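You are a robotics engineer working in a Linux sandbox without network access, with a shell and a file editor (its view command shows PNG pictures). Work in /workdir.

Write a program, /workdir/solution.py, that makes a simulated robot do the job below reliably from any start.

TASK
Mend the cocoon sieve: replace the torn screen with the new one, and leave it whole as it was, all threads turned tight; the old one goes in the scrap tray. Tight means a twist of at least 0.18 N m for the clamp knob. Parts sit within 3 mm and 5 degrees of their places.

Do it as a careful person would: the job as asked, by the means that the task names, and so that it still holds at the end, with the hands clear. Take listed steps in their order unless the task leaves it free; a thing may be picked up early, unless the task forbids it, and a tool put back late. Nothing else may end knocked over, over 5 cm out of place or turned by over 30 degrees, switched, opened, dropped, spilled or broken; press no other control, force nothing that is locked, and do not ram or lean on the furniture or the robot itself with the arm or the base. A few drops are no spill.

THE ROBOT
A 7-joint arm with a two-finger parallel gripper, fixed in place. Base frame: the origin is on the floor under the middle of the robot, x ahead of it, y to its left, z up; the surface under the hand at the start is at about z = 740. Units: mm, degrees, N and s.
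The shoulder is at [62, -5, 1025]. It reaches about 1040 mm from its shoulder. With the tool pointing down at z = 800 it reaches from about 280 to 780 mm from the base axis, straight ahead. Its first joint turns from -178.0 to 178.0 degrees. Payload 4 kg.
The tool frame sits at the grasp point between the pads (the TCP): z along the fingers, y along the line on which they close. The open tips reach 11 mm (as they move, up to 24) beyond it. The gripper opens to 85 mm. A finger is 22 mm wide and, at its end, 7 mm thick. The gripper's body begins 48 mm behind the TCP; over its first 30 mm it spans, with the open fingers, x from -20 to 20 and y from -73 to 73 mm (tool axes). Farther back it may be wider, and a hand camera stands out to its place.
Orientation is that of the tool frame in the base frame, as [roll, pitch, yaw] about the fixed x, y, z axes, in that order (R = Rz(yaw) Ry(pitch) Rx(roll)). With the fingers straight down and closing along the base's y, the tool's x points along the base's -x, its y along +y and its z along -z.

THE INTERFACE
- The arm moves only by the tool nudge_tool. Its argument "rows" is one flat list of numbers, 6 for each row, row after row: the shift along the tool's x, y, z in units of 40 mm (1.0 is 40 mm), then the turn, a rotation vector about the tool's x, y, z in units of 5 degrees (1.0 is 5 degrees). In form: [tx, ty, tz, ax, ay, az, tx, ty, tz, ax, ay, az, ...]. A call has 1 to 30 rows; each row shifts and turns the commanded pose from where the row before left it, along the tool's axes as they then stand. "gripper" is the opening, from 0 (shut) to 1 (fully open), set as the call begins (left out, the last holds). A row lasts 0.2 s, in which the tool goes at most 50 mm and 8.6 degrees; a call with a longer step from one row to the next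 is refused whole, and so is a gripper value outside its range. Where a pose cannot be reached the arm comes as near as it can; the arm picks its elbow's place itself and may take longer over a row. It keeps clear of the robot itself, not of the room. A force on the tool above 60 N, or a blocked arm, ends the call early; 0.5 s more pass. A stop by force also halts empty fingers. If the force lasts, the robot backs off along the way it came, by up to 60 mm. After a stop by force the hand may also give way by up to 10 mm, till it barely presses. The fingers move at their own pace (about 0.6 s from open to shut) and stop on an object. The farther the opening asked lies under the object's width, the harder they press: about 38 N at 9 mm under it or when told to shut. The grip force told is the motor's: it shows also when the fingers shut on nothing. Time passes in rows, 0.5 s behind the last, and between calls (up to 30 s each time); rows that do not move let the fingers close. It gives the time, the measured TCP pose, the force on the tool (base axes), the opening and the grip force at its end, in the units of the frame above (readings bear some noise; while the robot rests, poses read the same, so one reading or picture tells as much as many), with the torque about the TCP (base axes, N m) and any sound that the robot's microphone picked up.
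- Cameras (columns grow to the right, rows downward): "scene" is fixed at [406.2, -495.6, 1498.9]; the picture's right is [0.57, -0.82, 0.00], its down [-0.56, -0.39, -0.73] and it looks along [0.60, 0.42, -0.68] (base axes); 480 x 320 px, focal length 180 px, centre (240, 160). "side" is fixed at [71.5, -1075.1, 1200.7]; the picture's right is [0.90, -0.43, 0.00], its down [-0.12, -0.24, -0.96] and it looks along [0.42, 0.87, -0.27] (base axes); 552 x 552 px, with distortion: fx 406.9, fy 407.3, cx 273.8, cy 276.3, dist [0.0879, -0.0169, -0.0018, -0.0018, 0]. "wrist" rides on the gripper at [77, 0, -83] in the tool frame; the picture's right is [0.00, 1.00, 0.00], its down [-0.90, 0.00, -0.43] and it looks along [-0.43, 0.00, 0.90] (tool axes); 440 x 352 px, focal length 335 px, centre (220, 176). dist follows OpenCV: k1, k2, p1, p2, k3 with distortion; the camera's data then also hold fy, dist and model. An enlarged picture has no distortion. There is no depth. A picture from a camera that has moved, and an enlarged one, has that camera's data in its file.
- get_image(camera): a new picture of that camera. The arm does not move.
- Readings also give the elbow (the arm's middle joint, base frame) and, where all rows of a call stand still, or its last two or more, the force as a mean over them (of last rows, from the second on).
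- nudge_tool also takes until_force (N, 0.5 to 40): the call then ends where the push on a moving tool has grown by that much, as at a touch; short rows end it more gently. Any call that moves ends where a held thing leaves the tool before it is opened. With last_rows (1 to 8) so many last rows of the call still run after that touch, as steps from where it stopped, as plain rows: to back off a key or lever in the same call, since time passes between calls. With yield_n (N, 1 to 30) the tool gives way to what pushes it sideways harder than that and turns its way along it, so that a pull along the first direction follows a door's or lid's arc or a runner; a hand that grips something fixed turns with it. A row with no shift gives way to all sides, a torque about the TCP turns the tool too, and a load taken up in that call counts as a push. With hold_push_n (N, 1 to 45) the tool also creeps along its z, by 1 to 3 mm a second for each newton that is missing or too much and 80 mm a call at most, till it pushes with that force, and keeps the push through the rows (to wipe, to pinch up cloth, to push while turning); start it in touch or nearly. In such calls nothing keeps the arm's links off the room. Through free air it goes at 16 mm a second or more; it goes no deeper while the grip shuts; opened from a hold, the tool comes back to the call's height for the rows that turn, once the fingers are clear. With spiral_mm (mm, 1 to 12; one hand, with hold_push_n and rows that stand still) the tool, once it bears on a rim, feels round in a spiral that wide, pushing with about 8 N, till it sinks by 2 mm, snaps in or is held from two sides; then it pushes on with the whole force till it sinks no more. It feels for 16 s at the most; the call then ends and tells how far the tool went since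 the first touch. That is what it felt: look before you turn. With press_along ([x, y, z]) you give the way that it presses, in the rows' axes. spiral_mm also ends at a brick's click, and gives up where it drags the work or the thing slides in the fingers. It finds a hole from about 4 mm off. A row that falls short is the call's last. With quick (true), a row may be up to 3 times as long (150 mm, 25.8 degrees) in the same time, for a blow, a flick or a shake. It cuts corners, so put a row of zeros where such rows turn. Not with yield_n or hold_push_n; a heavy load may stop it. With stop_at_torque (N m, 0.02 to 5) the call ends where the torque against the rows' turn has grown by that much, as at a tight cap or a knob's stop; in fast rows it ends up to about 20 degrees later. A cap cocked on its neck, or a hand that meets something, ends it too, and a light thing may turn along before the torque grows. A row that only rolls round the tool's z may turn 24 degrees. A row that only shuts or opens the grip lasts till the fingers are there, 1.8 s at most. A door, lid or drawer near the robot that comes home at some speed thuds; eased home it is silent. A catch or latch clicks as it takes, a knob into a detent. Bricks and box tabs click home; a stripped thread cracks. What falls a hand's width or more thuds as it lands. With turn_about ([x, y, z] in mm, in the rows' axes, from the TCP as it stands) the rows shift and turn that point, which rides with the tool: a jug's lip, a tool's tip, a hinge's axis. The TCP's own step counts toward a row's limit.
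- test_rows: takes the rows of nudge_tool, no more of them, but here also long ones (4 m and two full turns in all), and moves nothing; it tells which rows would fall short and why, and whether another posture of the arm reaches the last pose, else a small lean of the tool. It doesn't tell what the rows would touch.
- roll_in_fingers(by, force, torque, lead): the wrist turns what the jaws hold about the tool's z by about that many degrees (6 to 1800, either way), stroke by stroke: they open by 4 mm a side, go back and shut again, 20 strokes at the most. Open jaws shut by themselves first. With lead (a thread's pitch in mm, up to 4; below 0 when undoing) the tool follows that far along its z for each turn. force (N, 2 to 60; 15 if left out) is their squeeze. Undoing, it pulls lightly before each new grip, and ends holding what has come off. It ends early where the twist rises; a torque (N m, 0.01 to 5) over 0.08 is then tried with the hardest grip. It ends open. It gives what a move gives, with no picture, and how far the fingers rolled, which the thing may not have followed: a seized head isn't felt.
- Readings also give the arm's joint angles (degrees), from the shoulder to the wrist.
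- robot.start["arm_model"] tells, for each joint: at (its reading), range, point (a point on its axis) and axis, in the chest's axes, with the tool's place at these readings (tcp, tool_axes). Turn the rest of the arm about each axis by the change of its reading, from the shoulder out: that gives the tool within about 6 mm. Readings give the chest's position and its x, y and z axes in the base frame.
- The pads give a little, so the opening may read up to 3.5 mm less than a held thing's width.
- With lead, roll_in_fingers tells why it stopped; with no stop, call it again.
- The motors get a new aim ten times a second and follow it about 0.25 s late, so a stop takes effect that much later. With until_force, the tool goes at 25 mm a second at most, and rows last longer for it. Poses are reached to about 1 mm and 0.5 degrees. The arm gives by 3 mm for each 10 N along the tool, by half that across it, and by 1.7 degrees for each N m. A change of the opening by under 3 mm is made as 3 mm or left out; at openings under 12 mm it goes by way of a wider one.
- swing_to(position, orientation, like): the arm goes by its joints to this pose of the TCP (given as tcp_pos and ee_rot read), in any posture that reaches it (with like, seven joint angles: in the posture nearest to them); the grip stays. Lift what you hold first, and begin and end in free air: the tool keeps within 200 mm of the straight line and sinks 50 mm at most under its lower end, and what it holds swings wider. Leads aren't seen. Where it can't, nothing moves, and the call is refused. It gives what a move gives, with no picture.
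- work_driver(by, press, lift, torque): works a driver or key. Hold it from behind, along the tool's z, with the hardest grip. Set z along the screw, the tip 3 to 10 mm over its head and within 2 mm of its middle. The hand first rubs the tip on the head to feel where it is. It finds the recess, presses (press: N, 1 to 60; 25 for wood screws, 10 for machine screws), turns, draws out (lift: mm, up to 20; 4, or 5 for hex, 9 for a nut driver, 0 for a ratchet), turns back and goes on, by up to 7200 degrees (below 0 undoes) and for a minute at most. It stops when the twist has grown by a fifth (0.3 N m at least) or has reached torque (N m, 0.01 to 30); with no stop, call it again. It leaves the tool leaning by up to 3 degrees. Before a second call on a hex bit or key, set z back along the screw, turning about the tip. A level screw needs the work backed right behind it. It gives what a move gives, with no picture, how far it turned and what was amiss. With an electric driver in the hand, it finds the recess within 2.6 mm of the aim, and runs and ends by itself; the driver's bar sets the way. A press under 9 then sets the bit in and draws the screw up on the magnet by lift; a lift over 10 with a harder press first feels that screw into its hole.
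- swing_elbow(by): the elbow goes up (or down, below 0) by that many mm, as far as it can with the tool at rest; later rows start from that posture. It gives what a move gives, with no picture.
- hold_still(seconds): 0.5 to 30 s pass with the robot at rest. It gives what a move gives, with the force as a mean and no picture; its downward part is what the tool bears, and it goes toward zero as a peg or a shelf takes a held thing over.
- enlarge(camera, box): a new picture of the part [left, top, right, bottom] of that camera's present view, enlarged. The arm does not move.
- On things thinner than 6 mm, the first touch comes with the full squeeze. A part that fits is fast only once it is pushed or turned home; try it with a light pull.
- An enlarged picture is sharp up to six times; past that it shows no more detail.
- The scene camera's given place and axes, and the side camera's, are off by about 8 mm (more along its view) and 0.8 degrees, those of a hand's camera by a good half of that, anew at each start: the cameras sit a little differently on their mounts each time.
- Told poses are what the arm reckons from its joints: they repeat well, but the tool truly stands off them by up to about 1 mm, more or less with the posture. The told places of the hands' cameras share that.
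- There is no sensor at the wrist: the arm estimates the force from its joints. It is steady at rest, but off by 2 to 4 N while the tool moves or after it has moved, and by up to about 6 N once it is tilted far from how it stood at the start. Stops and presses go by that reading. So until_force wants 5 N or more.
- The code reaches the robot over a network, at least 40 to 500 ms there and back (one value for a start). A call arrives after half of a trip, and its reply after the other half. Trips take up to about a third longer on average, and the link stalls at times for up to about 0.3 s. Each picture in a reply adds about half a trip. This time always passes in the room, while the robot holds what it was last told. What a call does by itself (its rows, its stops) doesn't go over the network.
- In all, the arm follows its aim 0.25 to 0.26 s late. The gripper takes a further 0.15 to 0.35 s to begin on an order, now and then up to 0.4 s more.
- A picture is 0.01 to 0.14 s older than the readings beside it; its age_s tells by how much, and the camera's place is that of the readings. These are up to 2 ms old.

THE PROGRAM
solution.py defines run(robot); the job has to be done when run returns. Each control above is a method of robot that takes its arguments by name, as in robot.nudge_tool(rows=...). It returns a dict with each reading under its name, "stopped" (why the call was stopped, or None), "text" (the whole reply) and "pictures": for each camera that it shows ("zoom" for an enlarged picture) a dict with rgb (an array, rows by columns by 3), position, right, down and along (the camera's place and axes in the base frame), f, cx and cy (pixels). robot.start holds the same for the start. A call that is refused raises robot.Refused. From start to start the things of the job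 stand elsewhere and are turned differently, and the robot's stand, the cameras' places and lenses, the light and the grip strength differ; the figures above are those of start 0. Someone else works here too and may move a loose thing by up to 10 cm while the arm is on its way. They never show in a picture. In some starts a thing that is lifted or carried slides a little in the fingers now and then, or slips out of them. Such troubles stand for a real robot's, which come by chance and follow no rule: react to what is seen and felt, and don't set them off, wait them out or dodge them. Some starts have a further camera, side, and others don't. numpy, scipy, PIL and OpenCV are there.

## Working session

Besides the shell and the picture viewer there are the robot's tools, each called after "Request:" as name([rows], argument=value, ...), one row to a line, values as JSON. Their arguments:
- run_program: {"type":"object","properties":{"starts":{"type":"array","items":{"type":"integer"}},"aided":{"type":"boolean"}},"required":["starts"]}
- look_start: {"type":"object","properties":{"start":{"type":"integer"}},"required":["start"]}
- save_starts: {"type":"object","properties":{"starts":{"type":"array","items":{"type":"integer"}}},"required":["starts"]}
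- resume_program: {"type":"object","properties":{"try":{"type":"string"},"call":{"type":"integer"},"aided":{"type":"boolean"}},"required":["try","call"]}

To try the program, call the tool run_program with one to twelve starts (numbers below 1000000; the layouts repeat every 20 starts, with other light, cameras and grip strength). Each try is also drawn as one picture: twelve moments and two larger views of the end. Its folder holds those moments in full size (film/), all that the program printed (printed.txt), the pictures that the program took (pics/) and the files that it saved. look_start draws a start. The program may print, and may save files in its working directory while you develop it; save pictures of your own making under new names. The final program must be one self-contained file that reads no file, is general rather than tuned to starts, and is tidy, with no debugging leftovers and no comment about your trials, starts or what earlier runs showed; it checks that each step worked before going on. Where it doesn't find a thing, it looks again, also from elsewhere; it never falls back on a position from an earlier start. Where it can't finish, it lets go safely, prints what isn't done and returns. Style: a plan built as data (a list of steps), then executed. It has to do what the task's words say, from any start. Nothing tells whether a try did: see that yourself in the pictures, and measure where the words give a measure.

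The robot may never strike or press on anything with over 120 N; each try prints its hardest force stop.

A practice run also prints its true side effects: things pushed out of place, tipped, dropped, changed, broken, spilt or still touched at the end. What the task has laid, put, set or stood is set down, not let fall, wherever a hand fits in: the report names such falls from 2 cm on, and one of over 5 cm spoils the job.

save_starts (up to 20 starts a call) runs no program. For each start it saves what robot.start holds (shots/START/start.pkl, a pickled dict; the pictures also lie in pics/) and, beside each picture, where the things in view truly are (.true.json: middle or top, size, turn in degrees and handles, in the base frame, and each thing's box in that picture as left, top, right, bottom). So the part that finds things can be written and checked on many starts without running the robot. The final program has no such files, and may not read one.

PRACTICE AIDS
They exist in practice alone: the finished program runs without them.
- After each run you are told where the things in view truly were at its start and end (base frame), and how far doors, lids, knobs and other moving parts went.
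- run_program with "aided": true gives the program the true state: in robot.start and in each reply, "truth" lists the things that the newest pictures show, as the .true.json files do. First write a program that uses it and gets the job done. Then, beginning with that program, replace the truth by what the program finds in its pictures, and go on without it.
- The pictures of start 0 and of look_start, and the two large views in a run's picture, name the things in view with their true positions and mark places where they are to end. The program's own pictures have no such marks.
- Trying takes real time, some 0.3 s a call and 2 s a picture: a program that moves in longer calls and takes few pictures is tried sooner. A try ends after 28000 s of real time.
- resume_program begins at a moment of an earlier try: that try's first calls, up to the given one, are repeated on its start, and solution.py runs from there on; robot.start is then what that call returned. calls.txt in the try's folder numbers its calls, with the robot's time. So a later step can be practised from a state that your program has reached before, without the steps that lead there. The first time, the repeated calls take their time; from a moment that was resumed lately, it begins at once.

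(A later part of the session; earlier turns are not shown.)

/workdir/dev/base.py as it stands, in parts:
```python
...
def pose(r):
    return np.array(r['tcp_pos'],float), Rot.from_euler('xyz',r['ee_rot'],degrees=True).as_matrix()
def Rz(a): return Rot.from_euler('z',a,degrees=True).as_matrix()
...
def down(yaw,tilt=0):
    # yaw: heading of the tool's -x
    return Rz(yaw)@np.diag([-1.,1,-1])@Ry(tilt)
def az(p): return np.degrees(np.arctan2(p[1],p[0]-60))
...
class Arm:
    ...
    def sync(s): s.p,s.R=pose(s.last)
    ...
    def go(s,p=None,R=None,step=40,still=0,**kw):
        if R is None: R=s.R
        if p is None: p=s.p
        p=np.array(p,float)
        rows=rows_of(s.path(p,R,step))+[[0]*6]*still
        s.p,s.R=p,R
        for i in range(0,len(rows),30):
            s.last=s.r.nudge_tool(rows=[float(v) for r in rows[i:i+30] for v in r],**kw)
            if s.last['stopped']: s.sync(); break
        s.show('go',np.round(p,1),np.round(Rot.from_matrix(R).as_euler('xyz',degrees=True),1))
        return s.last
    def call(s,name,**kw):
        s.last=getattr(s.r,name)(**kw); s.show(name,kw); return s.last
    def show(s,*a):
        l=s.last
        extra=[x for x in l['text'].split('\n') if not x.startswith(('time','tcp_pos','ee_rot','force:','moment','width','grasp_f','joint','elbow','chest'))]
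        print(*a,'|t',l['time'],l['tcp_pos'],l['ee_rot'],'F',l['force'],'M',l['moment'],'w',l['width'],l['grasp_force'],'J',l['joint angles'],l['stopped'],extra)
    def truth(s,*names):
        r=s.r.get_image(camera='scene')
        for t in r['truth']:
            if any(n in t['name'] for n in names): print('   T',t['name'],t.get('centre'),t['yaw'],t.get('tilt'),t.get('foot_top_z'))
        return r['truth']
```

```bash
cd /workdir; cat runs/003_start0/printed.txt | cut -c1-330 | head -40; ls runs/003_start0/pics
```

```text
go [ 454.   92. 1000.] [180.   0.  29.] |t 4.8 [454.0, 92.0, 1000.5] [-179.9, 0.3, 28.9] F [-1.1, 1.4, 0.5] M [-0.07, -0.18, 0.06] w 85.2 0.1 J [22.2, 15.9, 12.1, 96.7, -3.5, 68.1, 19.6] None []
hold_still {'seconds': 1} |t 6.4 [454.1, 92.1, 1000.5] [-180.0, 0.3, 29.1] F [-1.1, 1.5, 0.5] M [-0.09, -0.18, 0.06] w 85.2 0.0 J [22.2, 15.8, 12.0, 96.8, -3.5, 68.0, 19.7] None ['mean force: [-1.1, 1.47, 0.49]']
go [454.  92. 940.] [180.   0.  29.] |t 7.5 [453.8, 91.8, 940.4] [-180.0, 0.2, 29.1] F [-0.6, 0.0, 0.9] M [0.08, -0.13, 0.01] w 85.2 0.0 J [23.3, 19.7, 13.7, 103.7, -5.4, 57.4, 21.7] None []
hold_still {'seconds': 1} |t 9.2 [453.6, 91.9, 940.8] [-180.0, 0.1, 29.1] F [-0.8, 0.0, 1.1] M [0.07, -0.14, -0.01] w 85.2 0.1 J [23.3, 19.6, 13.7, 103.8, -5.4, 57.4, 21.6] None ['mean force: [-0.76, 0.18, 1.16]']
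go [454.  92. 891.] [180.   0.  29.] |t 11.3 [454.3, 91.6, 891.9] [-180.0, 0.1, 29.1] F [-1.8, -0.7, 1.0] M [0.2, -0.3, 0.13] w 42.8 0.0 J [22.3, 23.9, 12.7, 108.0, -6.7, 48.9, 22.9] None []
hold_still {'seconds': 1} |t 12.9 [454.4, 91.7, 892.1] [-180.0, 0.1, 29.1] F [-1.6, -0.7, 1.0] M [0.19, -0.25, 0.13] w 42.8 0.2 J [22.3, 23.8, 12.7, 108.0, -6.7, 48.9, 22.9] None ['mean force: [-1.67, -0.78, 1.05]']
roll_in_fingers {'by': -360, 'force': 30, 'lead': -1.0} |t 41.5 [453.8, 91.5, 893.4] [179.8, 0.1, -151.1] F [-0.9, -1.8, 1.1] M [0.36, -0.14, 0.11] w 41.6 0.1 J [-26.1, 37.2, -59.3, 106.4, 37.3, 58.4, 160.0] None ['mean force: [-1.0, -1.65, 1.15]', 'fingers rolled: -360.0', 'strokes: 3']
time: 41.5
tcp_pos: [453.8, 91.5, 893.4]
ee_rot: [179.8, 0.1, -151.1]
force: [-0.9, -1.8, 1.1]
mean force: [-1.0, -1.65, 1.15]
moment: [0.36, -0.14, 0.11]
width: 41.6
grasp_force: 0.1
joint angles: [-26.1, 37.2, -59.3, 106.4, 37.3, 58.4, 160.0]
elbow: [280.9, -118.0, 1362.9]
chest position: [0.0, -0.1, 1024.7]
chest axes: [[1.0, 0.0, 0.0], [0.0, 1.0, 0.0], [0.0, 0.0, 1.0]]
fingers rolled: -360.0
strokes: 3 ['stopped', 'text', 'time', 'tcp_pos', 'ee_rot', 'force', 'mean force', 'moment', 'width', 'grasp_force', 'joint angles', 'elbow', 'chest position', 'chest axes', 'fingers rolled', 'strokes', 'truth', 'pictures']
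   T sieve pan [373.0, 46.0, 809.0] -151.0 0 [740.0, 878.0]
   T clamp knob [454.0, 92.0, 874.0] -151.0 0 [867.0, 882.0]
   T clamp knob [292.0, 1.0, 873.0] -151.0 0 [866.0, 881.0]
roll_in_fingers {'by': -360, 'force': 30, 'lead': -1.0} |t 79.8 [453.9, 91.7, 895.0] [-179.9, -0.1, -151.6] F [-1.6, 1.0, 0.4] M [-0.02, -0.38, -0.06] w 41.6 0.0 J [-26.0, 37.5, -60.0, 106.1, 37.9, 59.3, 158.8] None ['mean force: [-1.7, 0.95, 0.33]', 'fingers rolled: -360.0', 'strokes: 3']
 ['stopped', 'text', 'time', 'tcp_pos', 'ee_rot', 'force', 'mean force', 'moment', 'width', 'grasp_force', 'joint angles', 'elbow', 'chest position', 'chest axes', 'fingers rolled', 'strokes', 'truth', 'pictures']
   T sieve pan [373.0, 46.0, 809.0] -151.0 0 [740.0, 878.0]
   T clamp knob [454.0, 92.0, 875.0] -152.0 0 [868.0, 883.0]
   T clamp knob [292.0, 1.0, 873.0] -151.0 0 [866.0, 881.0]
roll_in_fingers {'by': -360, 'force': 30, 'lead': -1.0} |t 118.1 [453.7, 91.9, 895.4] [-179.5, 0.0, -151.5] F [-0.9, -0.5, 1.3] M [0.15, -0.19, -0.05] w 41.6 0.1 J [-29.5, 42.8, -69.3, 106.2, 45.4, 64.5, 151.5] None ['mean force: [-0.95, -0.61, 1.21]', 'fingers rolled: -360.0', 'strokes: 3']
 ['stopped', 'text', 'time', 'tcp_pos', 'ee_rot', 'force', 'mean force', 'moment', 'width', 'grasp_force', 'joint angles', 'elbow', 'chest position', 'chest axes', 'fingers rolled', 'strokes', 'truth', 'pictures']
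   T sieve pan [373.0, 46.0, 809.0] -151.0 0 [740.0, 878.0]
   T clamp knob [454.0, 92.0, 876.0] -152.0 0 [869.0, 884.0]
   T clamp knob [292.0, 1.0, 873.0] -151.0 0 [866.0, 881.0]
roll_in_fingers {'by': -360, 'force': 30, 'lead': -1.0} |t 155.5 [453.6, 91.8, 896.6] [-179.9, 0.5, -151.4] F [-0.7, 0.6, 0.4] M [-0.04, -0.17, 0.01] w 41.6 0.0 J [-30.2, 42.6, -69.6, 106.4, 45.1, 63.9, 152.2] None ['mean force: [-0.74, 0.63, 0.42]', 'fingers rolled: -360.0', 'strokes: 3']
 ['stopped', 'text', 'time', 'tcp_pos', 'ee_rot', 'force', 'mean force', 'moment', 'width', 'grasp_force', 'joint angles', 'elbow', 'chest position', 'chest axes', 'fingers rolled', 'strokes', 'truth', 'pictures']
   T sieve pan [373.0, 46.0, 809.0] -151.0 0 [740.0, 878.0]
   T clamp knob [454.0, 92.0, 877.0] -152.0 0 [870.0, 885.0]
   T clamp knob [292.0, 1.0, 873.0] -151.0 0 [866.0, 881.0]
roll_in_fingers {'by': -360, 'force': 30, 'lead': -1.0} |t 193.1 [453.7, 91.8, 897.6] [179.4, 0.5, -151.3] F [-0.9, 0.5, 0.4] M [0.04, -0.22, 0.05] w 41.6 0.1 J [-31.0, 43.1, -70.5, 106.3, 45.0, 64.2, 152.5] None ['mean force: [-0.99, 0.53, 0.32]', 'fingers rolled: -360.0', 'strokes: 3']
000_scene.json
000_scene.png
000_side.json
000_side.png
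000_wrist.json
000_wrist.png
006_wrist.json
006_wrist.png
010_wrist.json
010_wrist.png
011_zoom.json
011_zoom.png
014_scene.json
014_scene.png
015_wrist.json
015_wrist.png
018_scene.json
018_scene.png
019_wrist.json
019_wrist.png
022_scene.json
022_scene.png
023_wrist.json
023_wrist.png
026_scene.json
026_scene.png
027_wrist.json
027_wrist.png
030_scene.json
030_scene.png
031_wrist.json
031_wrist.png
034_scene.json
034_scene.png
035_wrist.json
035_wrist.png
036_zoom.json
036_zoom.png
```

View /workdir/runs/003_start0/film.png

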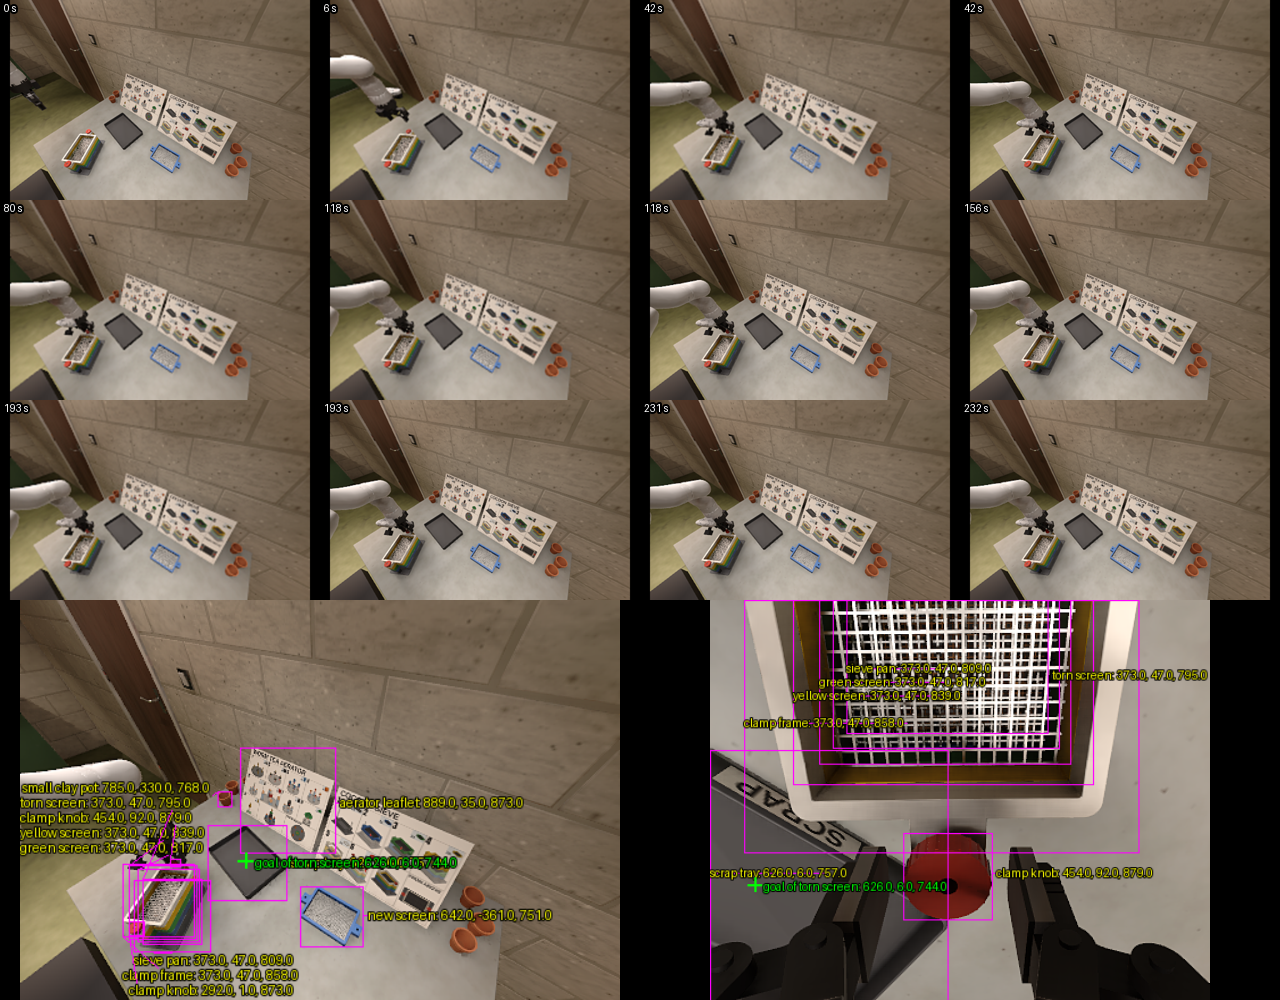

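```bash
cd /workdir; cat dev/base.py > solution.py; cat >> solution.py <<'E'
def roll(a,deg,dz=0,per=24,**kw):
    n=int(np.ceil(abs(deg)/per))
    rows=[0,0,dz/n/40,0,0,deg/n/5]*n
    a.R=a.R@Rz(deg); a.p=a.p+a.R[:,2]*dz
    a.last=a.r.nudge_tool(rows=[float(v) for v in rows],**kw); a.show('roll',deg,dz,kw)
def run(robot):
    a=Arm(robot)
    a.go([454,92,1000],down(-151))
    a.go([454,92,940])
    a.go([454,92,890],gripper=0.5,step=15); a.call('hold_still',seconds=1)
    roll(a,170)
    a.go(gripper=0)
    a.call('hold_still',seconds=0.5)
    for i in range(6):
        roll(a,-4)
    a.truth('knob','pan')
    roll(a,-276,-0.8)
    for i in range(14):
        a.go(gripper=0.45)
        roll(a,300)
        a.go(gripper=0)
        roll(a,-300,-300/360)
        if i>=8:
            a.truth('knob','pan')
            p=a.p.copy()
            a.go(p+[0,0,2]); f=a.last['force'][2]
            if f>-2.5: break
            a.go(p)
    a.go(a.p+[0,0,30],until_force=8)
    a.truth('knob','pan')
    robot.get_image(camera='wrist')
    robot.enlarge(camera='side',box=[177,222,269,314])
E
```

```text
(no output)
```

Request:
run_program(starts=[0], aided=true)

```text
start 0: the program ran to its end; ended at 132 s after 57 calls; force stops 0; side effects: sv nut0 is still touched; picture: runs/004_start0/film.png
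truly, at the start (base frame, mm): sieve pan middle [373.0, 46.0, 809.0], turned -151.0 degrees; new screen middle [642.0, -361.0, 751.0], turned -86.0 degrees; green screen middle [373.0, 46.0, 817.0], turned -151.0 degrees; yellow screen middle [373.0, 46.0, 839.0], turned -151.0 degrees; clamp frame middle [373.0, 46.0, 858.0], turned -151.0 degrees; clamp knob middle [454.0, 92.0, 873.0], turned -151.0 degrees; clamp knob middle [292.0, 1.0, 873.0], turned -151.0 degrees; torn screen middle [373.0, 46.0, 795.0], turned -151.0 degrees; scrap tray top [626.0, 6.0, 744.0], turned -99.0 degrees
truly, at the end (base frame, mm): sieve pan middle [374.0, 47.0, 809.0], turned -151.0 degrees; new screen middle [642.0, -361.0, 751.0], turned -86.0 degrees; green screen middle [374.0, 47.0, 817.0], turned -151.0 degrees; yellow screen middle [374.0, 47.0, 839.0], turned -151.0 degrees; clamp frame middle [374.0, 47.0, 858.0], turned -151.0 degrees; clamp knob middle [454.0, 92.0, 913.0], turned -37.0 degrees; clamp knob middle [293.0, 2.0, 873.0], turned -151.0 degrees; torn screen middle [374.0, 47.0, 795.0], turned -151.0 degrees; scrap tray top [626.0, 6.0, 744.0], turned -99.0 degrees; scrap tray middle [626.0, 6.0, 757.0], turned -99.0 degrees; small clay pot middle [785.0, 330.0, 768.0], turned -90.0 degrees; aerator leaflet middle [889.0, 35.0, 873.0], turned -90.0 degrees
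6.8 38.0 J [-33.0, 58.8, -90.0, 105.4, 59.6, 82.0, 88.7] None []
go [454.   92.  896.6] [180.   0. 159.] |t 106.9 [454.4, 91.7, 900.9] [180.0, -0.2, 158.9] F [0.0, 0.0, 0.1] M [0.12, -0.06, 0.12] w 38.0 0.1 J [-32.9, 58.8, -90.0, 105.3, 59.5, 82.1, 88.7] None ['mean force: [0.16, 0.17, -0.02]']
roll 300 0 {} |t 111.3 [454.6, 91.9, 900.7] [-179.7, 0.0, -141.3] F [0.3, -0.1, 0.6] M [0.09, -0.09, 0.07] w 38.0 0.2 J [63.2, 57.3, 95.5, 108.9, -57.4, 84.1, -95.7] None []
go [454.   92.  896.6] [ 180.    0. -141.] |t 112.6 [454.7, 91.6, 900.7] [-179.9, 0.1, -141.1] F [-0.4, -0.4, 1.2] M [0.16, -0.27, 0.01] w 27.2 37.6 J [63.0, 57.2, 95.3, 108.8, -57.3, 84.1, -95.4] None ['mean force: [-0.5, -0.32, 1.16]']
roll -300 -0.8333333333333334 {} |t 117.0 [454.5, 91.8, 902.7] [-179.9, -0.3, 159.2] F [0.2, 0.8, 0.9] M [-0.01, -0.13, -0.07] w 27.2 37.9 J [-32.8, 58.8, -90.1, 105.0, 59.3, 82.5, 89.2] None []
go [454.   92.  897.5] [180.   0. 159.] |t 118.3 [454.4, 91.9, 902.4] [180.0, -0.3, 159.1] F [-0.3, 0.2, 0.8] M [0.08, -0.11, -0.08] w 38.0 0.0 J [-32.9, 58.8, -90.0, 105.1, 59.4, 82.3, 89.0] None ['mean force: [-0.15, 0.45, 0.75]']
roll 300 0 {} |t 122.7 [454.3, 92.2, 902.7] [-179.6, 0.1, -141.4] F [-0.7, 0.2, 0.2] M [0.04, -0.25, -0.01] w 38.0 0.1 J [63.4, 57.1, 95.6, 108.9, -57.1, 83.9, -95.9] None []
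go [454.   92.  897.5] [-180.    0. -141.] |t 124.0 [454.8, 91.8, 902.6] [180.0, 0.1, -141.2] F [1.1, -1.1, 0.8] M [0.06, -0.28, -0.05] w 27.2 38.2 J [63.0, 56.9, 95.3, 108.7, -57.1, 84.1, -95.6] None ['mean force: [-0.05, -0.38, 0.22]']
roll -300 -0.8333333333333334 {} |t 128.4 [454.8, 91.7, 903.3] [179.9, 0.0, 158.9] F [0.8, 1.0, -0.1] M [0.06, -0.1, 0.0] w 27.2 38.3 J [-33.1, 57.6, -89.1, 105.3, 58.7, 81.0, 89.5] None []
   T sieve pan [374.0, 47.0, 809.0] -151.0 0 [740.0, 878.0]
   T clamp knob [455.0, 92.0, 880.0] -37.0 0 [873.0, 888.0]
   T clamp knob [293.0, 2.0, 873.0] -151.0 0 [866.0, 881.0]
go [454.   92.  900.3] [180.   0. 159.] |t 129.5 [454.8, 91.7, 905.3] [180.0, 0.0, 158.7] F [0.2, 0.2, -0.7] M [0.12, -0.28, -0.06] w 27.2 37.5 J [-33.1, 57.3, -89.2, 105.1, 58.4, 81.2, 89.4] None []
go [454.   92.  930.3] [180.   0. 159.] |t 131.3 [453.9, 92.0, 935.5] [180.0, 0.1, 158.7] F [-0.8, 0.1, 0.7] M [-0.03, -0.15, -0.01] w 27.2 37.4 J [-33.7, 54.8, -91.4, 102.4, 55.3, 84.0, 91.4] None []
   T sieve pan [374.0, 47.0, 809.0] -151.0 0 [740.0, 878.0]
   T clamp knob [454.0, 92.0, 913.0] -37.0 0 [905.0, 920.0]
   T clamp knob [293.0, 2.0, 873.0] -151.0 0 [866.0, 881.0]
```

```bash
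cd /workdir; cat runs/004_start0/printed.txt | cut -c1-230 | sed 's/None \[\]//'
```

```text
go [ 454.   92. 1000.] [180.   0.  29.] |t 4.8 [454.2, 91.5, 1000.8] [-179.9, 0.2, 28.9] F [-1.3, 1.3, 0.3] M [-0.07, -0.21, 0.1] w 85.2 0.1 J [22.2, 15.8, 12.1, 96.7, -3.5, 68.1, 19.7] 
go [454.  92. 940.] [180.   0.  29.] |t 5.8 [453.8, 91.3, 940.0] [-180.0, 0.2, 29.1] F [-1.0, -0.5, 1.2] M [0.25, -0.18, 0.04] w 85.2 0.0 J [23.2, 19.7, 13.7, 103.6, -5.4, 57.5, 21.8] 
go [454.  92. 890.] [180.   0.  29.] |t 7.3 [454.5, 91.7, 890.2] [-179.9, -0.2, 29.2] F [-1.3, 0.0, 1.2] M [0.16, -0.38, 0.09] w 42.8 0.1 J [22.1, 23.9, 12.6, 108.4, -7.0, 48.3, 23.3] 
hold_still {'seconds': 1} |t 8.9 [454.4, 91.7, 890.5] [-179.9, -0.2, 29.2] F [-1.4, -0.1, 1.5] M [0.19, -0.39, 0.09] w 42.8 0.0 J [22.1, 23.8, 12.6, 108.4, -7.0, 48.3, 23.3] None ['mean force: [-1.35, -0.14, 1.3]']
roll 170 0 {} |t 12.1 [453.7, 91.6, 891.4] [-179.9, -0.1, -141.1] F [-1.5, -0.1, 0.6] M [0.05, -0.31, -0.03] w 42.8 0.1 J [62.4, 50.6, 86.3, 109.5, -52.8, 75.0, -100.4] 
go [454.  92. 890.] [-180.    0. -141.] |t 13.8 [454.2, 91.9, 890.8] [179.9, -0.1, -141.0] F [-1.8, 0.8, 1.1] M [0.05, -0.43, 0.04] w 27.6 37.4 J [62.2, 50.6, 86.1, 109.5, -52.9, 75.0, -100.3] None ['mean force: [-1.86, 0.37, 1.21
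hold_still {'seconds': 0.5} |t 14.9 [454.2, 91.9, 890.8] [179.9, -0.1, -141.0] F [-2.5, 0.9, 1.4] M [0.23, -0.33, -0.04] w 27.6 38.0 J [62.2, 50.6, 86.1, 109.4, -52.8, 75.0, -100.3] None ['mean force: [-2.15, 0.81, 1.39]']
roll -4 0 {} |t 15.8 [454.1, 91.9, 890.8] [179.9, -0.1, -137.1] F [-1.5, -0.7, 1.3] M [0.24, -0.18, 0.02] w 27.6 37.9 J [62.1, 49.9, 85.2, 109.4, -52.2, 74.2, -97.1] 
roll -4 0 {} |t 16.6 [454.1, 91.9, 890.8] [180.0, -0.2, -132.9] F [-0.7, -0.3, 0.5] M [0.23, -0.2, -0.14] w 27.6 37.6 J [62.1, 49.1, 84.4, 109.4, -51.6, 73.3, -93.5] 
roll -4 0 {} |t 17.5 [454.1, 92.0, 890.8] [180.0, -0.2, -129.2] F [0.3, -0.4, 0.6] M [0.06, -0.14, -0.04] w 27.6 37.9 J [62.0, 48.4, 83.6, 109.4, -51.0, 72.6, -90.5] 
roll -4 0 {} |t 18.4 [454.1, 92.0, 890.8] [180.0, -0.2, -125.3] F [-2.1, 0.7, 1.8] M [-0.09, -0.3, -0.03] w 27.2 38.1 J [61.8, 47.7, 82.7, 109.4, -50.4, 71.8, -87.1] 
roll -4 0 {} |t 19.2 [454.0, 92.0, 890.8] [-179.9, -0.2, -121.1] F [0.1, -0.9, 0.5] M [0.24, -0.1, -0.06] w 27.2 37.9 J [61.8, 46.9, 81.8, 109.5, -49.7, 70.9, -83.7] 
roll -4 0 {} |t 20.1 [454.0, 92.0, 890.8] [-179.9, -0.2, -117.1] F [-0.5, -0.2, 0.5] M [0.16, -0.06, -0.04] w 27.2 37.7 J [61.6, 46.2, 80.9, 109.5, -49.0, 70.0, -80.4] 
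   T sieve pan [373.0, 46.0, 809.0] -151.0 0 [740.0, 878.0]
   T clamp knob [454.0, 92.0, 873.0] -128.0 0 [866.0, 881.0]
   T clamp knob [292.0, 1.0, 873.0] -151.0 0 [866.0, 881.0]
roll -276 -0.8 {} |t 24.4 [454.3, 91.2, 891.4] [179.9, 0.3, 159.2] F [-0.5, 0.4, -4.4] M [0.01, -0.14, -0.01] w 27.2 38.1 J [-32.8, 56.3, -85.8, 106.6, 58.5, 77.4, 90.3] 
go [454.   92.  890.8] [180.   0. 159.] |t 25.7 [453.9, 91.6, 892.0] [179.9, 0.3, 159.1] F [-0.6, 0.1, 0.2] M [0.07, -0.16, -0.03] w 38.0 0.0 J [-32.8, 56.1, -85.7, 106.6, 58.3, 77.3, 90.2] None ['mean force: [-0.41, -0.54, -0.55]
roll 300 0 {} |t 30.2 [454.0, 92.0, 891.9] [-179.7, -0.1, -141.2] F [-0.7, -0.7, -0.4] M [0.15, -0.14, -0.01] w 38.0 0.1 J [63.1, 56.9, 93.5, 109.6, -57.4, 81.9, -95.9] 
go [454.   92.  890.8] [-180.    0. -141.] |t 31.4 [454.3, 91.5, 891.8] [-179.8, -0.1, -141.0] F [0.7, -1.3, 0.3] M [0.23, -0.17, 0.03] w 27.2 37.4 J [62.9, 56.8, 93.3, 109.5, -57.4, 81.9, -95.7] None ['mean force: [-0.21, -0.6, 0
roll -300 -0.8333333333333334 {} |t 35.9 [454.4, 91.4, 892.5] [179.9, 0.1, 159.0] F [-2.4, 0.6, -1.5] M [0.1, -0.14, -0.02] w 27.2 38.1 J [-32.9, 58.7, -88.6, 106.3, 60.2, 80.4, 88.4] 
go [454.   92.  891.6] [180.   0. 159.] |t 37.1 [454.2, 91.5, 893.8] [179.9, 0.2, 159.0] F [-0.9, 0.1, -0.4] M [0.16, -0.2, 0.01] w 38.0 0.1 J [-32.9, 58.6, -88.7, 106.2, 60.1, 80.4, 88.5] None ['mean force: [-1.26, 0.23, -1.94]']
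roll 300 0 {} |t 41.7 [453.9, 92.0, 893.2] [-180.0, 0.1, -141.1] F [-1.6, 0.2, -0.3] M [0.12, -0.23, 0.05] w 38.0 0.1 J [62.8, 56.5, 93.4, 109.5, -57.3, 82.1, -95.8] 
go [454.   92.  891.6] [-180.    0. -141.] |t 42.9 [454.7, 91.4, 893.2] [179.9, 0.1, -141.1] F [-0.1, -1.0, 0.2] M [0.05, -0.3, 0.12] w 27.2 37.4 J [62.7, 56.5, 93.2, 109.4, -57.3, 82.1, -95.7] None ['mean force: [-0.75, -0.5, -0.
roll -300 -0.8333333333333334 {} |t 47.4 [454.5, 91.7, 893.9] [179.9, 0.3, 159.2] F [-0.1, -0.5, -3.8] M [0.04, -0.21, 0.13] w 27.2 38.1 J [-32.8, 58.7, -88.9, 106.3, 60.3, 80.6, 88.4] 
go [454.   92.  892.5] [180.   0. 159.] |t 48.6 [453.8, 91.8, 894.4] [179.9, 0.3, 159.0] F [0.0, 0.1, 0.1] M [0.16, -0.1, 0.16] w 38.0 0.0 J [-32.8, 58.5, -88.9, 106.3, 60.2, 80.6, 88.3] None ['mean force: [-0.28, -0.65, -1.09]']
roll 300 0 {} |t 53.1 [453.9, 92.2, 894.6] [-179.6, 0.0, -141.2] F [-0.6, 0.1, 1.0] M [0.06, -0.11, 0.03] w 38.0 0.1 J [63.3, 55.0, 92.1, 109.5, -56.0, 80.1, -97.2] 
go [454.   92.  892.5] [-180.    0. -141.] |t 54.3 [453.8, 91.8, 894.2] [179.8, 0.0, -141.1] F [-1.0, 1.1, 1.1] M [-0.06, -0.07, 0.02] w 27.2 37.9 J [62.7, 54.8, 91.6, 109.3, -56.0, 80.5, -97.0] None ['mean force: [-0.82, 0.84, 1.
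roll -300 -0.8333333333333334 {} |t 58.8 [454.7, 91.0, 895.1] [180.0, 0.2, 159.1] F [-0.7, 1.5, -2.6] M [0.21, -0.32, 0.11] w 27.2 37.9 J [-32.9, 56.1, -86.2, 106.1, 58.1, 78.0, 90.4] 
go [454.   92.  893.3] [180.   0. 159.] |t 60.2 [454.0, 91.9, 896.3] [180.0, 0.2, 159.0] F [-1.2, 0.1, 0.4] M [0.04, -0.22, 0.06] w 38.0 0.0 J [-32.8, 56.0, -86.2, 106.0, 57.9, 78.1, 90.4] None ['mean force: [-0.24, -0.32, -0.93]'
roll 300 0 {} |t 64.7 [454.2, 92.6, 896.1] [-179.8, 0.0, -141.1] F [-0.2, 0.9, -0.4] M [0.04, -0.17, 0.09] w 38.0 0.2 J [63.1, 54.7, 91.8, 109.2, -55.7, 80.3, -97.4] 
go [454.   92.  893.3] [-180.    0. -141.] |t 66.0 [455.1, 91.1, 895.9] [-179.8, -0.1, -141.0] F [1.3, -1.2, -0.2] M [-0.16, -0.14, 0.01] w 27.2 37.6 J [62.9, 54.6, 91.7, 109.1, -55.7, 80.2, -97.2] None ['mean force: [0.67, -0.31,
roll -300 -0.8333333333333334 {} |t 70.5 [455.0, 91.9, 896.7] [179.9, 0.2, 159.4] F [1.1, 3.0, -1.7] M [-0.11, -0.49, 0.1] w 27.2 38.1 J [-32.9, 55.0, -85.2, 105.9, 57.0, 76.9, 91.7] 
go [454.   92.  894.1] [180.   0. 159.] |t 71.7 [454.0, 91.2, 896.7] [179.9, 0.2, 159.0] F [-1.3, 0.8, -0.4] M [-0.1, -0.27, 0.01] w 38.0 0.1 J [-33.0, 54.8, -85.1, 106.1, 56.9, 76.8, 91.3] None ['mean force: [-0.47, 1.72, -0.99]'
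roll 300 0 {} |t 76.4 [454.4, 92.4, 897.0] [180.0, -0.1, -141.2] F [-0.3, -0.1, 0.3] M [0.1, -0.13, 0.02] w 38.0 0.0 J [62.9, 56.9, 94.3, 109.0, -57.2, 83.2, -95.8] 
go [454.   92.  894.1] [-180.    0. -141.] |t 77.7 [454.9, 91.9, 897.5] [180.0, -0.1, -141.2] F [1.6, -0.8, 0.7] M [-0.13, -0.15, 0.06] w 27.2 37.7 J [62.8, 56.9, 94.2, 108.9, -57.2, 83.2, -95.8] None ['mean force: [0.76, -0.27, 0
roll -300 -0.8333333333333334 {} |t 82.3 [454.9, 91.8, 898.1] [179.8, 0.3, 159.0] F [2.4, 2.2, -2.8] M [-0.01, -0.18, -0.1] w 27.2 37.8 J [-33.0, 54.8, -85.3, 105.9, 57.0, 76.9, 91.4] 
go [454.  92. 895.] [180.   0. 159.] |t 83.6 [454.4, 91.3, 898.4] [-179.8, 0.0, 159.1] F [-0.4, 0.8, -0.3] M [-0.1, -0.21, -0.07] w 38.0 0.0 J [-32.7, 54.8, -85.1, 105.6, 56.7, 77.4, 91.6] None ['mean force: [0.09, 1.08, -0.63]']
roll 300 0 {} |t 88.1 [453.9, 92.3, 898.3] [-179.8, -0.2, -141.1] F [-0.4, -0.2, -0.6] M [0.13, -0.17, 0.05] w 38.0 0.1 J [63.2, 56.7, 94.3, 108.9, -56.9, 83.0, -96.1] 
go [454.  92. 895.] [-180.    0. -141.] |t 89.5 [454.6, 91.2, 898.4] [-179.9, -0.2, -141.0] F [1.1, -2.5, -0.2] M [0.17, -0.23, -0.01] w 27.2 37.5 J [62.9, 56.6, 94.1, 108.8, -56.8, 83.0, -95.9] None ['mean force: [0.47, -1.48, -0
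roll -300 -0.8333333333333334 {} |t 94.0 [454.3, 92.4, 899.0] [179.9, 0.2, 158.8] F [0.0, 0.8, -3.1] M [0.44, -0.41, -0.04] w 27.2 37.7 J [-32.8, 55.0, -85.6, 105.8, 57.0, 77.4, 90.9] 
go [454.   92.  895.8] [180.   0. 159.] |t 95.7 [454.3, 92.4, 899.1] [179.9, 0.3, 158.8] F [-1.1, -1.2, 0.1] M [0.37, -0.25, -0.04] w 38.0 0.0 J [-32.9, 55.0, -85.6, 105.8, 57.0, 77.4, 90.9] None ['mean force: [-1.08, -1.02, 0.04]
roll 300 0 {} |t 100.1 [454.2, 92.2, 899.7] [-179.9, -0.1, -141.3] F [-0.3, -0.6, 0.2] M [0.15, -0.15, 0.08] w 38.0 0.0 J [63.1, 55.0, 92.7, 108.8, -55.7, 81.4, -97.4] 
go [454.   92.  895.8] [ 180.    0. -141.] |t 101.4 [454.8, 91.4, 899.8] [-179.9, 0.0, -141.2] F [1.1, -2.0, 0.6] M [0.09, -0.18, -0.05] w 26.8 37.9 J [62.9, 54.9, 92.6, 108.8, -55.7, 81.3, -97.2] None ['mean force: [0.22, -1.2, 0
roll -300 -0.8333333333333334 {} |t 105.8 [454.5, 91.9, 901.0] [179.9, -0.1, 159.0] F [1.5, 2.3, 0.1] M [0.21, -0.08, 0.06] w 26.8 38.0 J [-33.0, 58.8, -90.0, 105.4, 59.6, 82.0, 88.7] 
go [454.   92.  896.6] [180.   0. 159.] |t 106.9 [454.4, 91.7, 900.9] [180.0, -0.2, 158.9] F [0.0, 0.0, 0.1] M [0.12, -0.06, 0.12] w 38.0 0.1 J [-32.9, 58.8, -90.0, 105.3, 59.5, 82.1, 88.7] None ['mean force: [0.16, 0.17, -0.02]']
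roll 300 0 {} |t 111.3 [454.6, 91.9, 900.7] [-179.7, 0.0, -141.3] F [0.3, -0.1, 0.6] M [0.09, -0.09, 0.07] w 38.0 0.2 J [63.2, 57.3, 95.5, 108.9, -57.4, 84.1, -95.7] 
go [454.   92.  896.6] [ 180.    0. -141.] |t 112.6 [454.7, 91.6, 900.7] [-179.9, 0.1, -141.1] F [-0.4, -0.4, 1.2] M [0.16, -0.27, 0.01] w 27.2 37.6 J [63.0, 57.2, 95.3, 108.8, -57.3, 84.1, -95.4] None ['mean force: [-0.5, -0.32, 
roll -300 -0.8333333333333334 {} |t 117.0 [454.5, 91.8, 902.7] [-179.9, -0.3, 159.2] F [0.2, 0.8, 0.9] M [-0.01, -0.13, -0.07] w 27.2 37.9 J [-32.8, 58.8, -90.1, 105.0, 59.3, 82.5, 89.2] 
go [454.   92.  897.5] [180.   0. 159.] |t 118.3 [454.4, 91.9, 902.4] [180.0, -0.3, 159.1] F [-0.3, 0.2, 0.8] M [0.08, -0.11, -0.08] w 38.0 0.0 J [-32.9, 58.8, -90.0, 105.1, 59.4, 82.3, 89.0] None ['mean force: [-0.15, 0.45, 0.75]
roll 300 0 {} |t 122.7 [454.3, 92.2, 902.7] [-179.6, 0.1, -141.4] F [-0.7, 0.2, 0.2] M [0.04, -0.25, -0.01] w 38.0 0.1 J [63.4, 57.1, 95.6, 108.9, -57.1, 83.9, -95.9] 
go [454.   92.  897.5] [-180.    0. -141.] |t 124.0 [454.8, 91.8, 902.6] [180.0, 0.1, -141.2] F [1.1, -1.1, 0.8] M [0.06, -0.28, -0.05] w 27.2 38.2 J [63.0, 56.9, 95.3, 108.7, -57.1, 84.1, -95.6] None ['mean force: [-0.05, -0.38, 
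roll -300 -0.8333333333333334 {} |t 128.4 [454.8, 91.7, 903.3] [179.9, 0.0, 158.9] F [0.8, 1.0, -0.1] M [0.06, -0.1, 0.0] w 27.2 38.3 J [-33.1, 57.6, -89.1, 105.3, 58.7, 81.0, 89.5] 
   T sieve pan [374.0, 47.0, 809.0] -151.0 0 [740.0, 878.0]
   T clamp knob [455.0, 92.0, 880.0] -37.0 0 [873.0, 888.0]
   T clamp knob [293.0, 2.0, 873.0] -151.0 0 [866.0, 881.0]
go [454.   92.  900.3] [180.   0. 159.] |t 129.5 [454.8, 91.7, 905.3] [180.0, 0.0, 158.7] F [0.2, 0.2, -0.7] M [0.12, -0.28, -0.06] w 27.2 37.5 J [-33.1, 57.3, -89.2, 105.1, 58.4, 81.2, 89.4] 
go [454.   92.  930.3] [180.   0. 159.] |t 131.3 [453.9, 92.0, 935.5] [180.0, 0.1, 158.7] F [-0.8, 0.1, 0.7] M [-0.03, -0.15, -0.01] w 27.2 37.4 J [-33.7, 54.8, -91.4, 102.4, 55.3, 84.0, 91.4] 
   T sieve pan [374.0, 47.0, 809.0] -151.0 0 [740.0, 878.0]
   T clamp knob [454.0, 92.0, 913.0] -37.0 0 [905.0, 920.0]
   T clamp knob [293.0, 2.0, 873.0] -151.0 0 [866.0, 881.0]
```

```bash
cd /workdir; python3 - <<'E'
s=open('dev/base.py').read()
s=s.replace("        p=np.array(p,float)\n        rows=","        p=np.array(p,float); s.sync()\n        rows=")
s+='''    def snap(s,tag,box=None):
        r=s.r.get_image(camera='wrist') if box is None else s.r.enlarge(camera='wrist',box=box)
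        pic=list(r['pictures'].values())[0]
        s.shots=getattr(s,'shots',[])+[dict(tag=tag,pic=pic,pose=pose(s.last),truth=r.get('truth'),width=s.last['width'],J=s.last['joint angles'],box=box)]
        pickle.dump(s.shots,open('shots.pkl','wb'))
        return pic
'''
open('dev/base.py','w').write(s)
E
cat dev/base.py > solution.py; cat >> solution.py <<'E'
def run(robot):
    a=Arm(robot)
    T={t['name']:t for t in robot.start['truth']}
    azs=[25,-10,-45]
    if az(a.p)<-10: azs=azs[::-1]
    for z in azs:
        a.go(np.array([60,0,1130])+Rz(z)@[420,0,0],down(z-25,10),still=1); a.snap('survey')
    c=np.array(T['clamp frame']['centre']); y=T['clamp frame']['yaw']
    for k in range(4):
        R=down(az(c)-45-90*k)
        a.go(c+[0,0,150]-R[:,0]*(-35),R,still=1); a.snap('cal')
    if abs(c[0]-373)<2:
        c=np.array(T['new screen']['centre']); y=T['new screen']['yaw']
        R=down(y)
        a.go(c+[0,0,250],R); 
        a.go(c+[0,0,150]+R[:,0]*35,R,still=1); a.snap('new')
        a.go(c+[0,0,50]+R[:,0]*35,R,still=1); a.snap('new'); a.snap('new',[147,0,293,117])
        g=c-R[:,1]*51
        a.go(g+[0,0,70],R,gripper=0.3); a.snap('pre')
        a.go(g+[0,0,25],R,gripper=0.3,step=10,still=2); a.snap('pre')
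        a.go(g+[0,0,5],R,until_force=6,step=2); a.snap('touch')
        a.go(pose(a.last)[0]+[0,0,4],R)
        a.go(gripper=0,still=1); a.snap('grip')
        a.call('hold_still',seconds=1)
        a.go(g+[0,0,70],R,step=15,still=2); a.snap('lift'); a.truth('new')
        a.call('hold_still',seconds=2)
        robot.enlarge(camera='side',box=[315,280,407,372])
        a.snap('lift')
E
```

```text
(no output)
```

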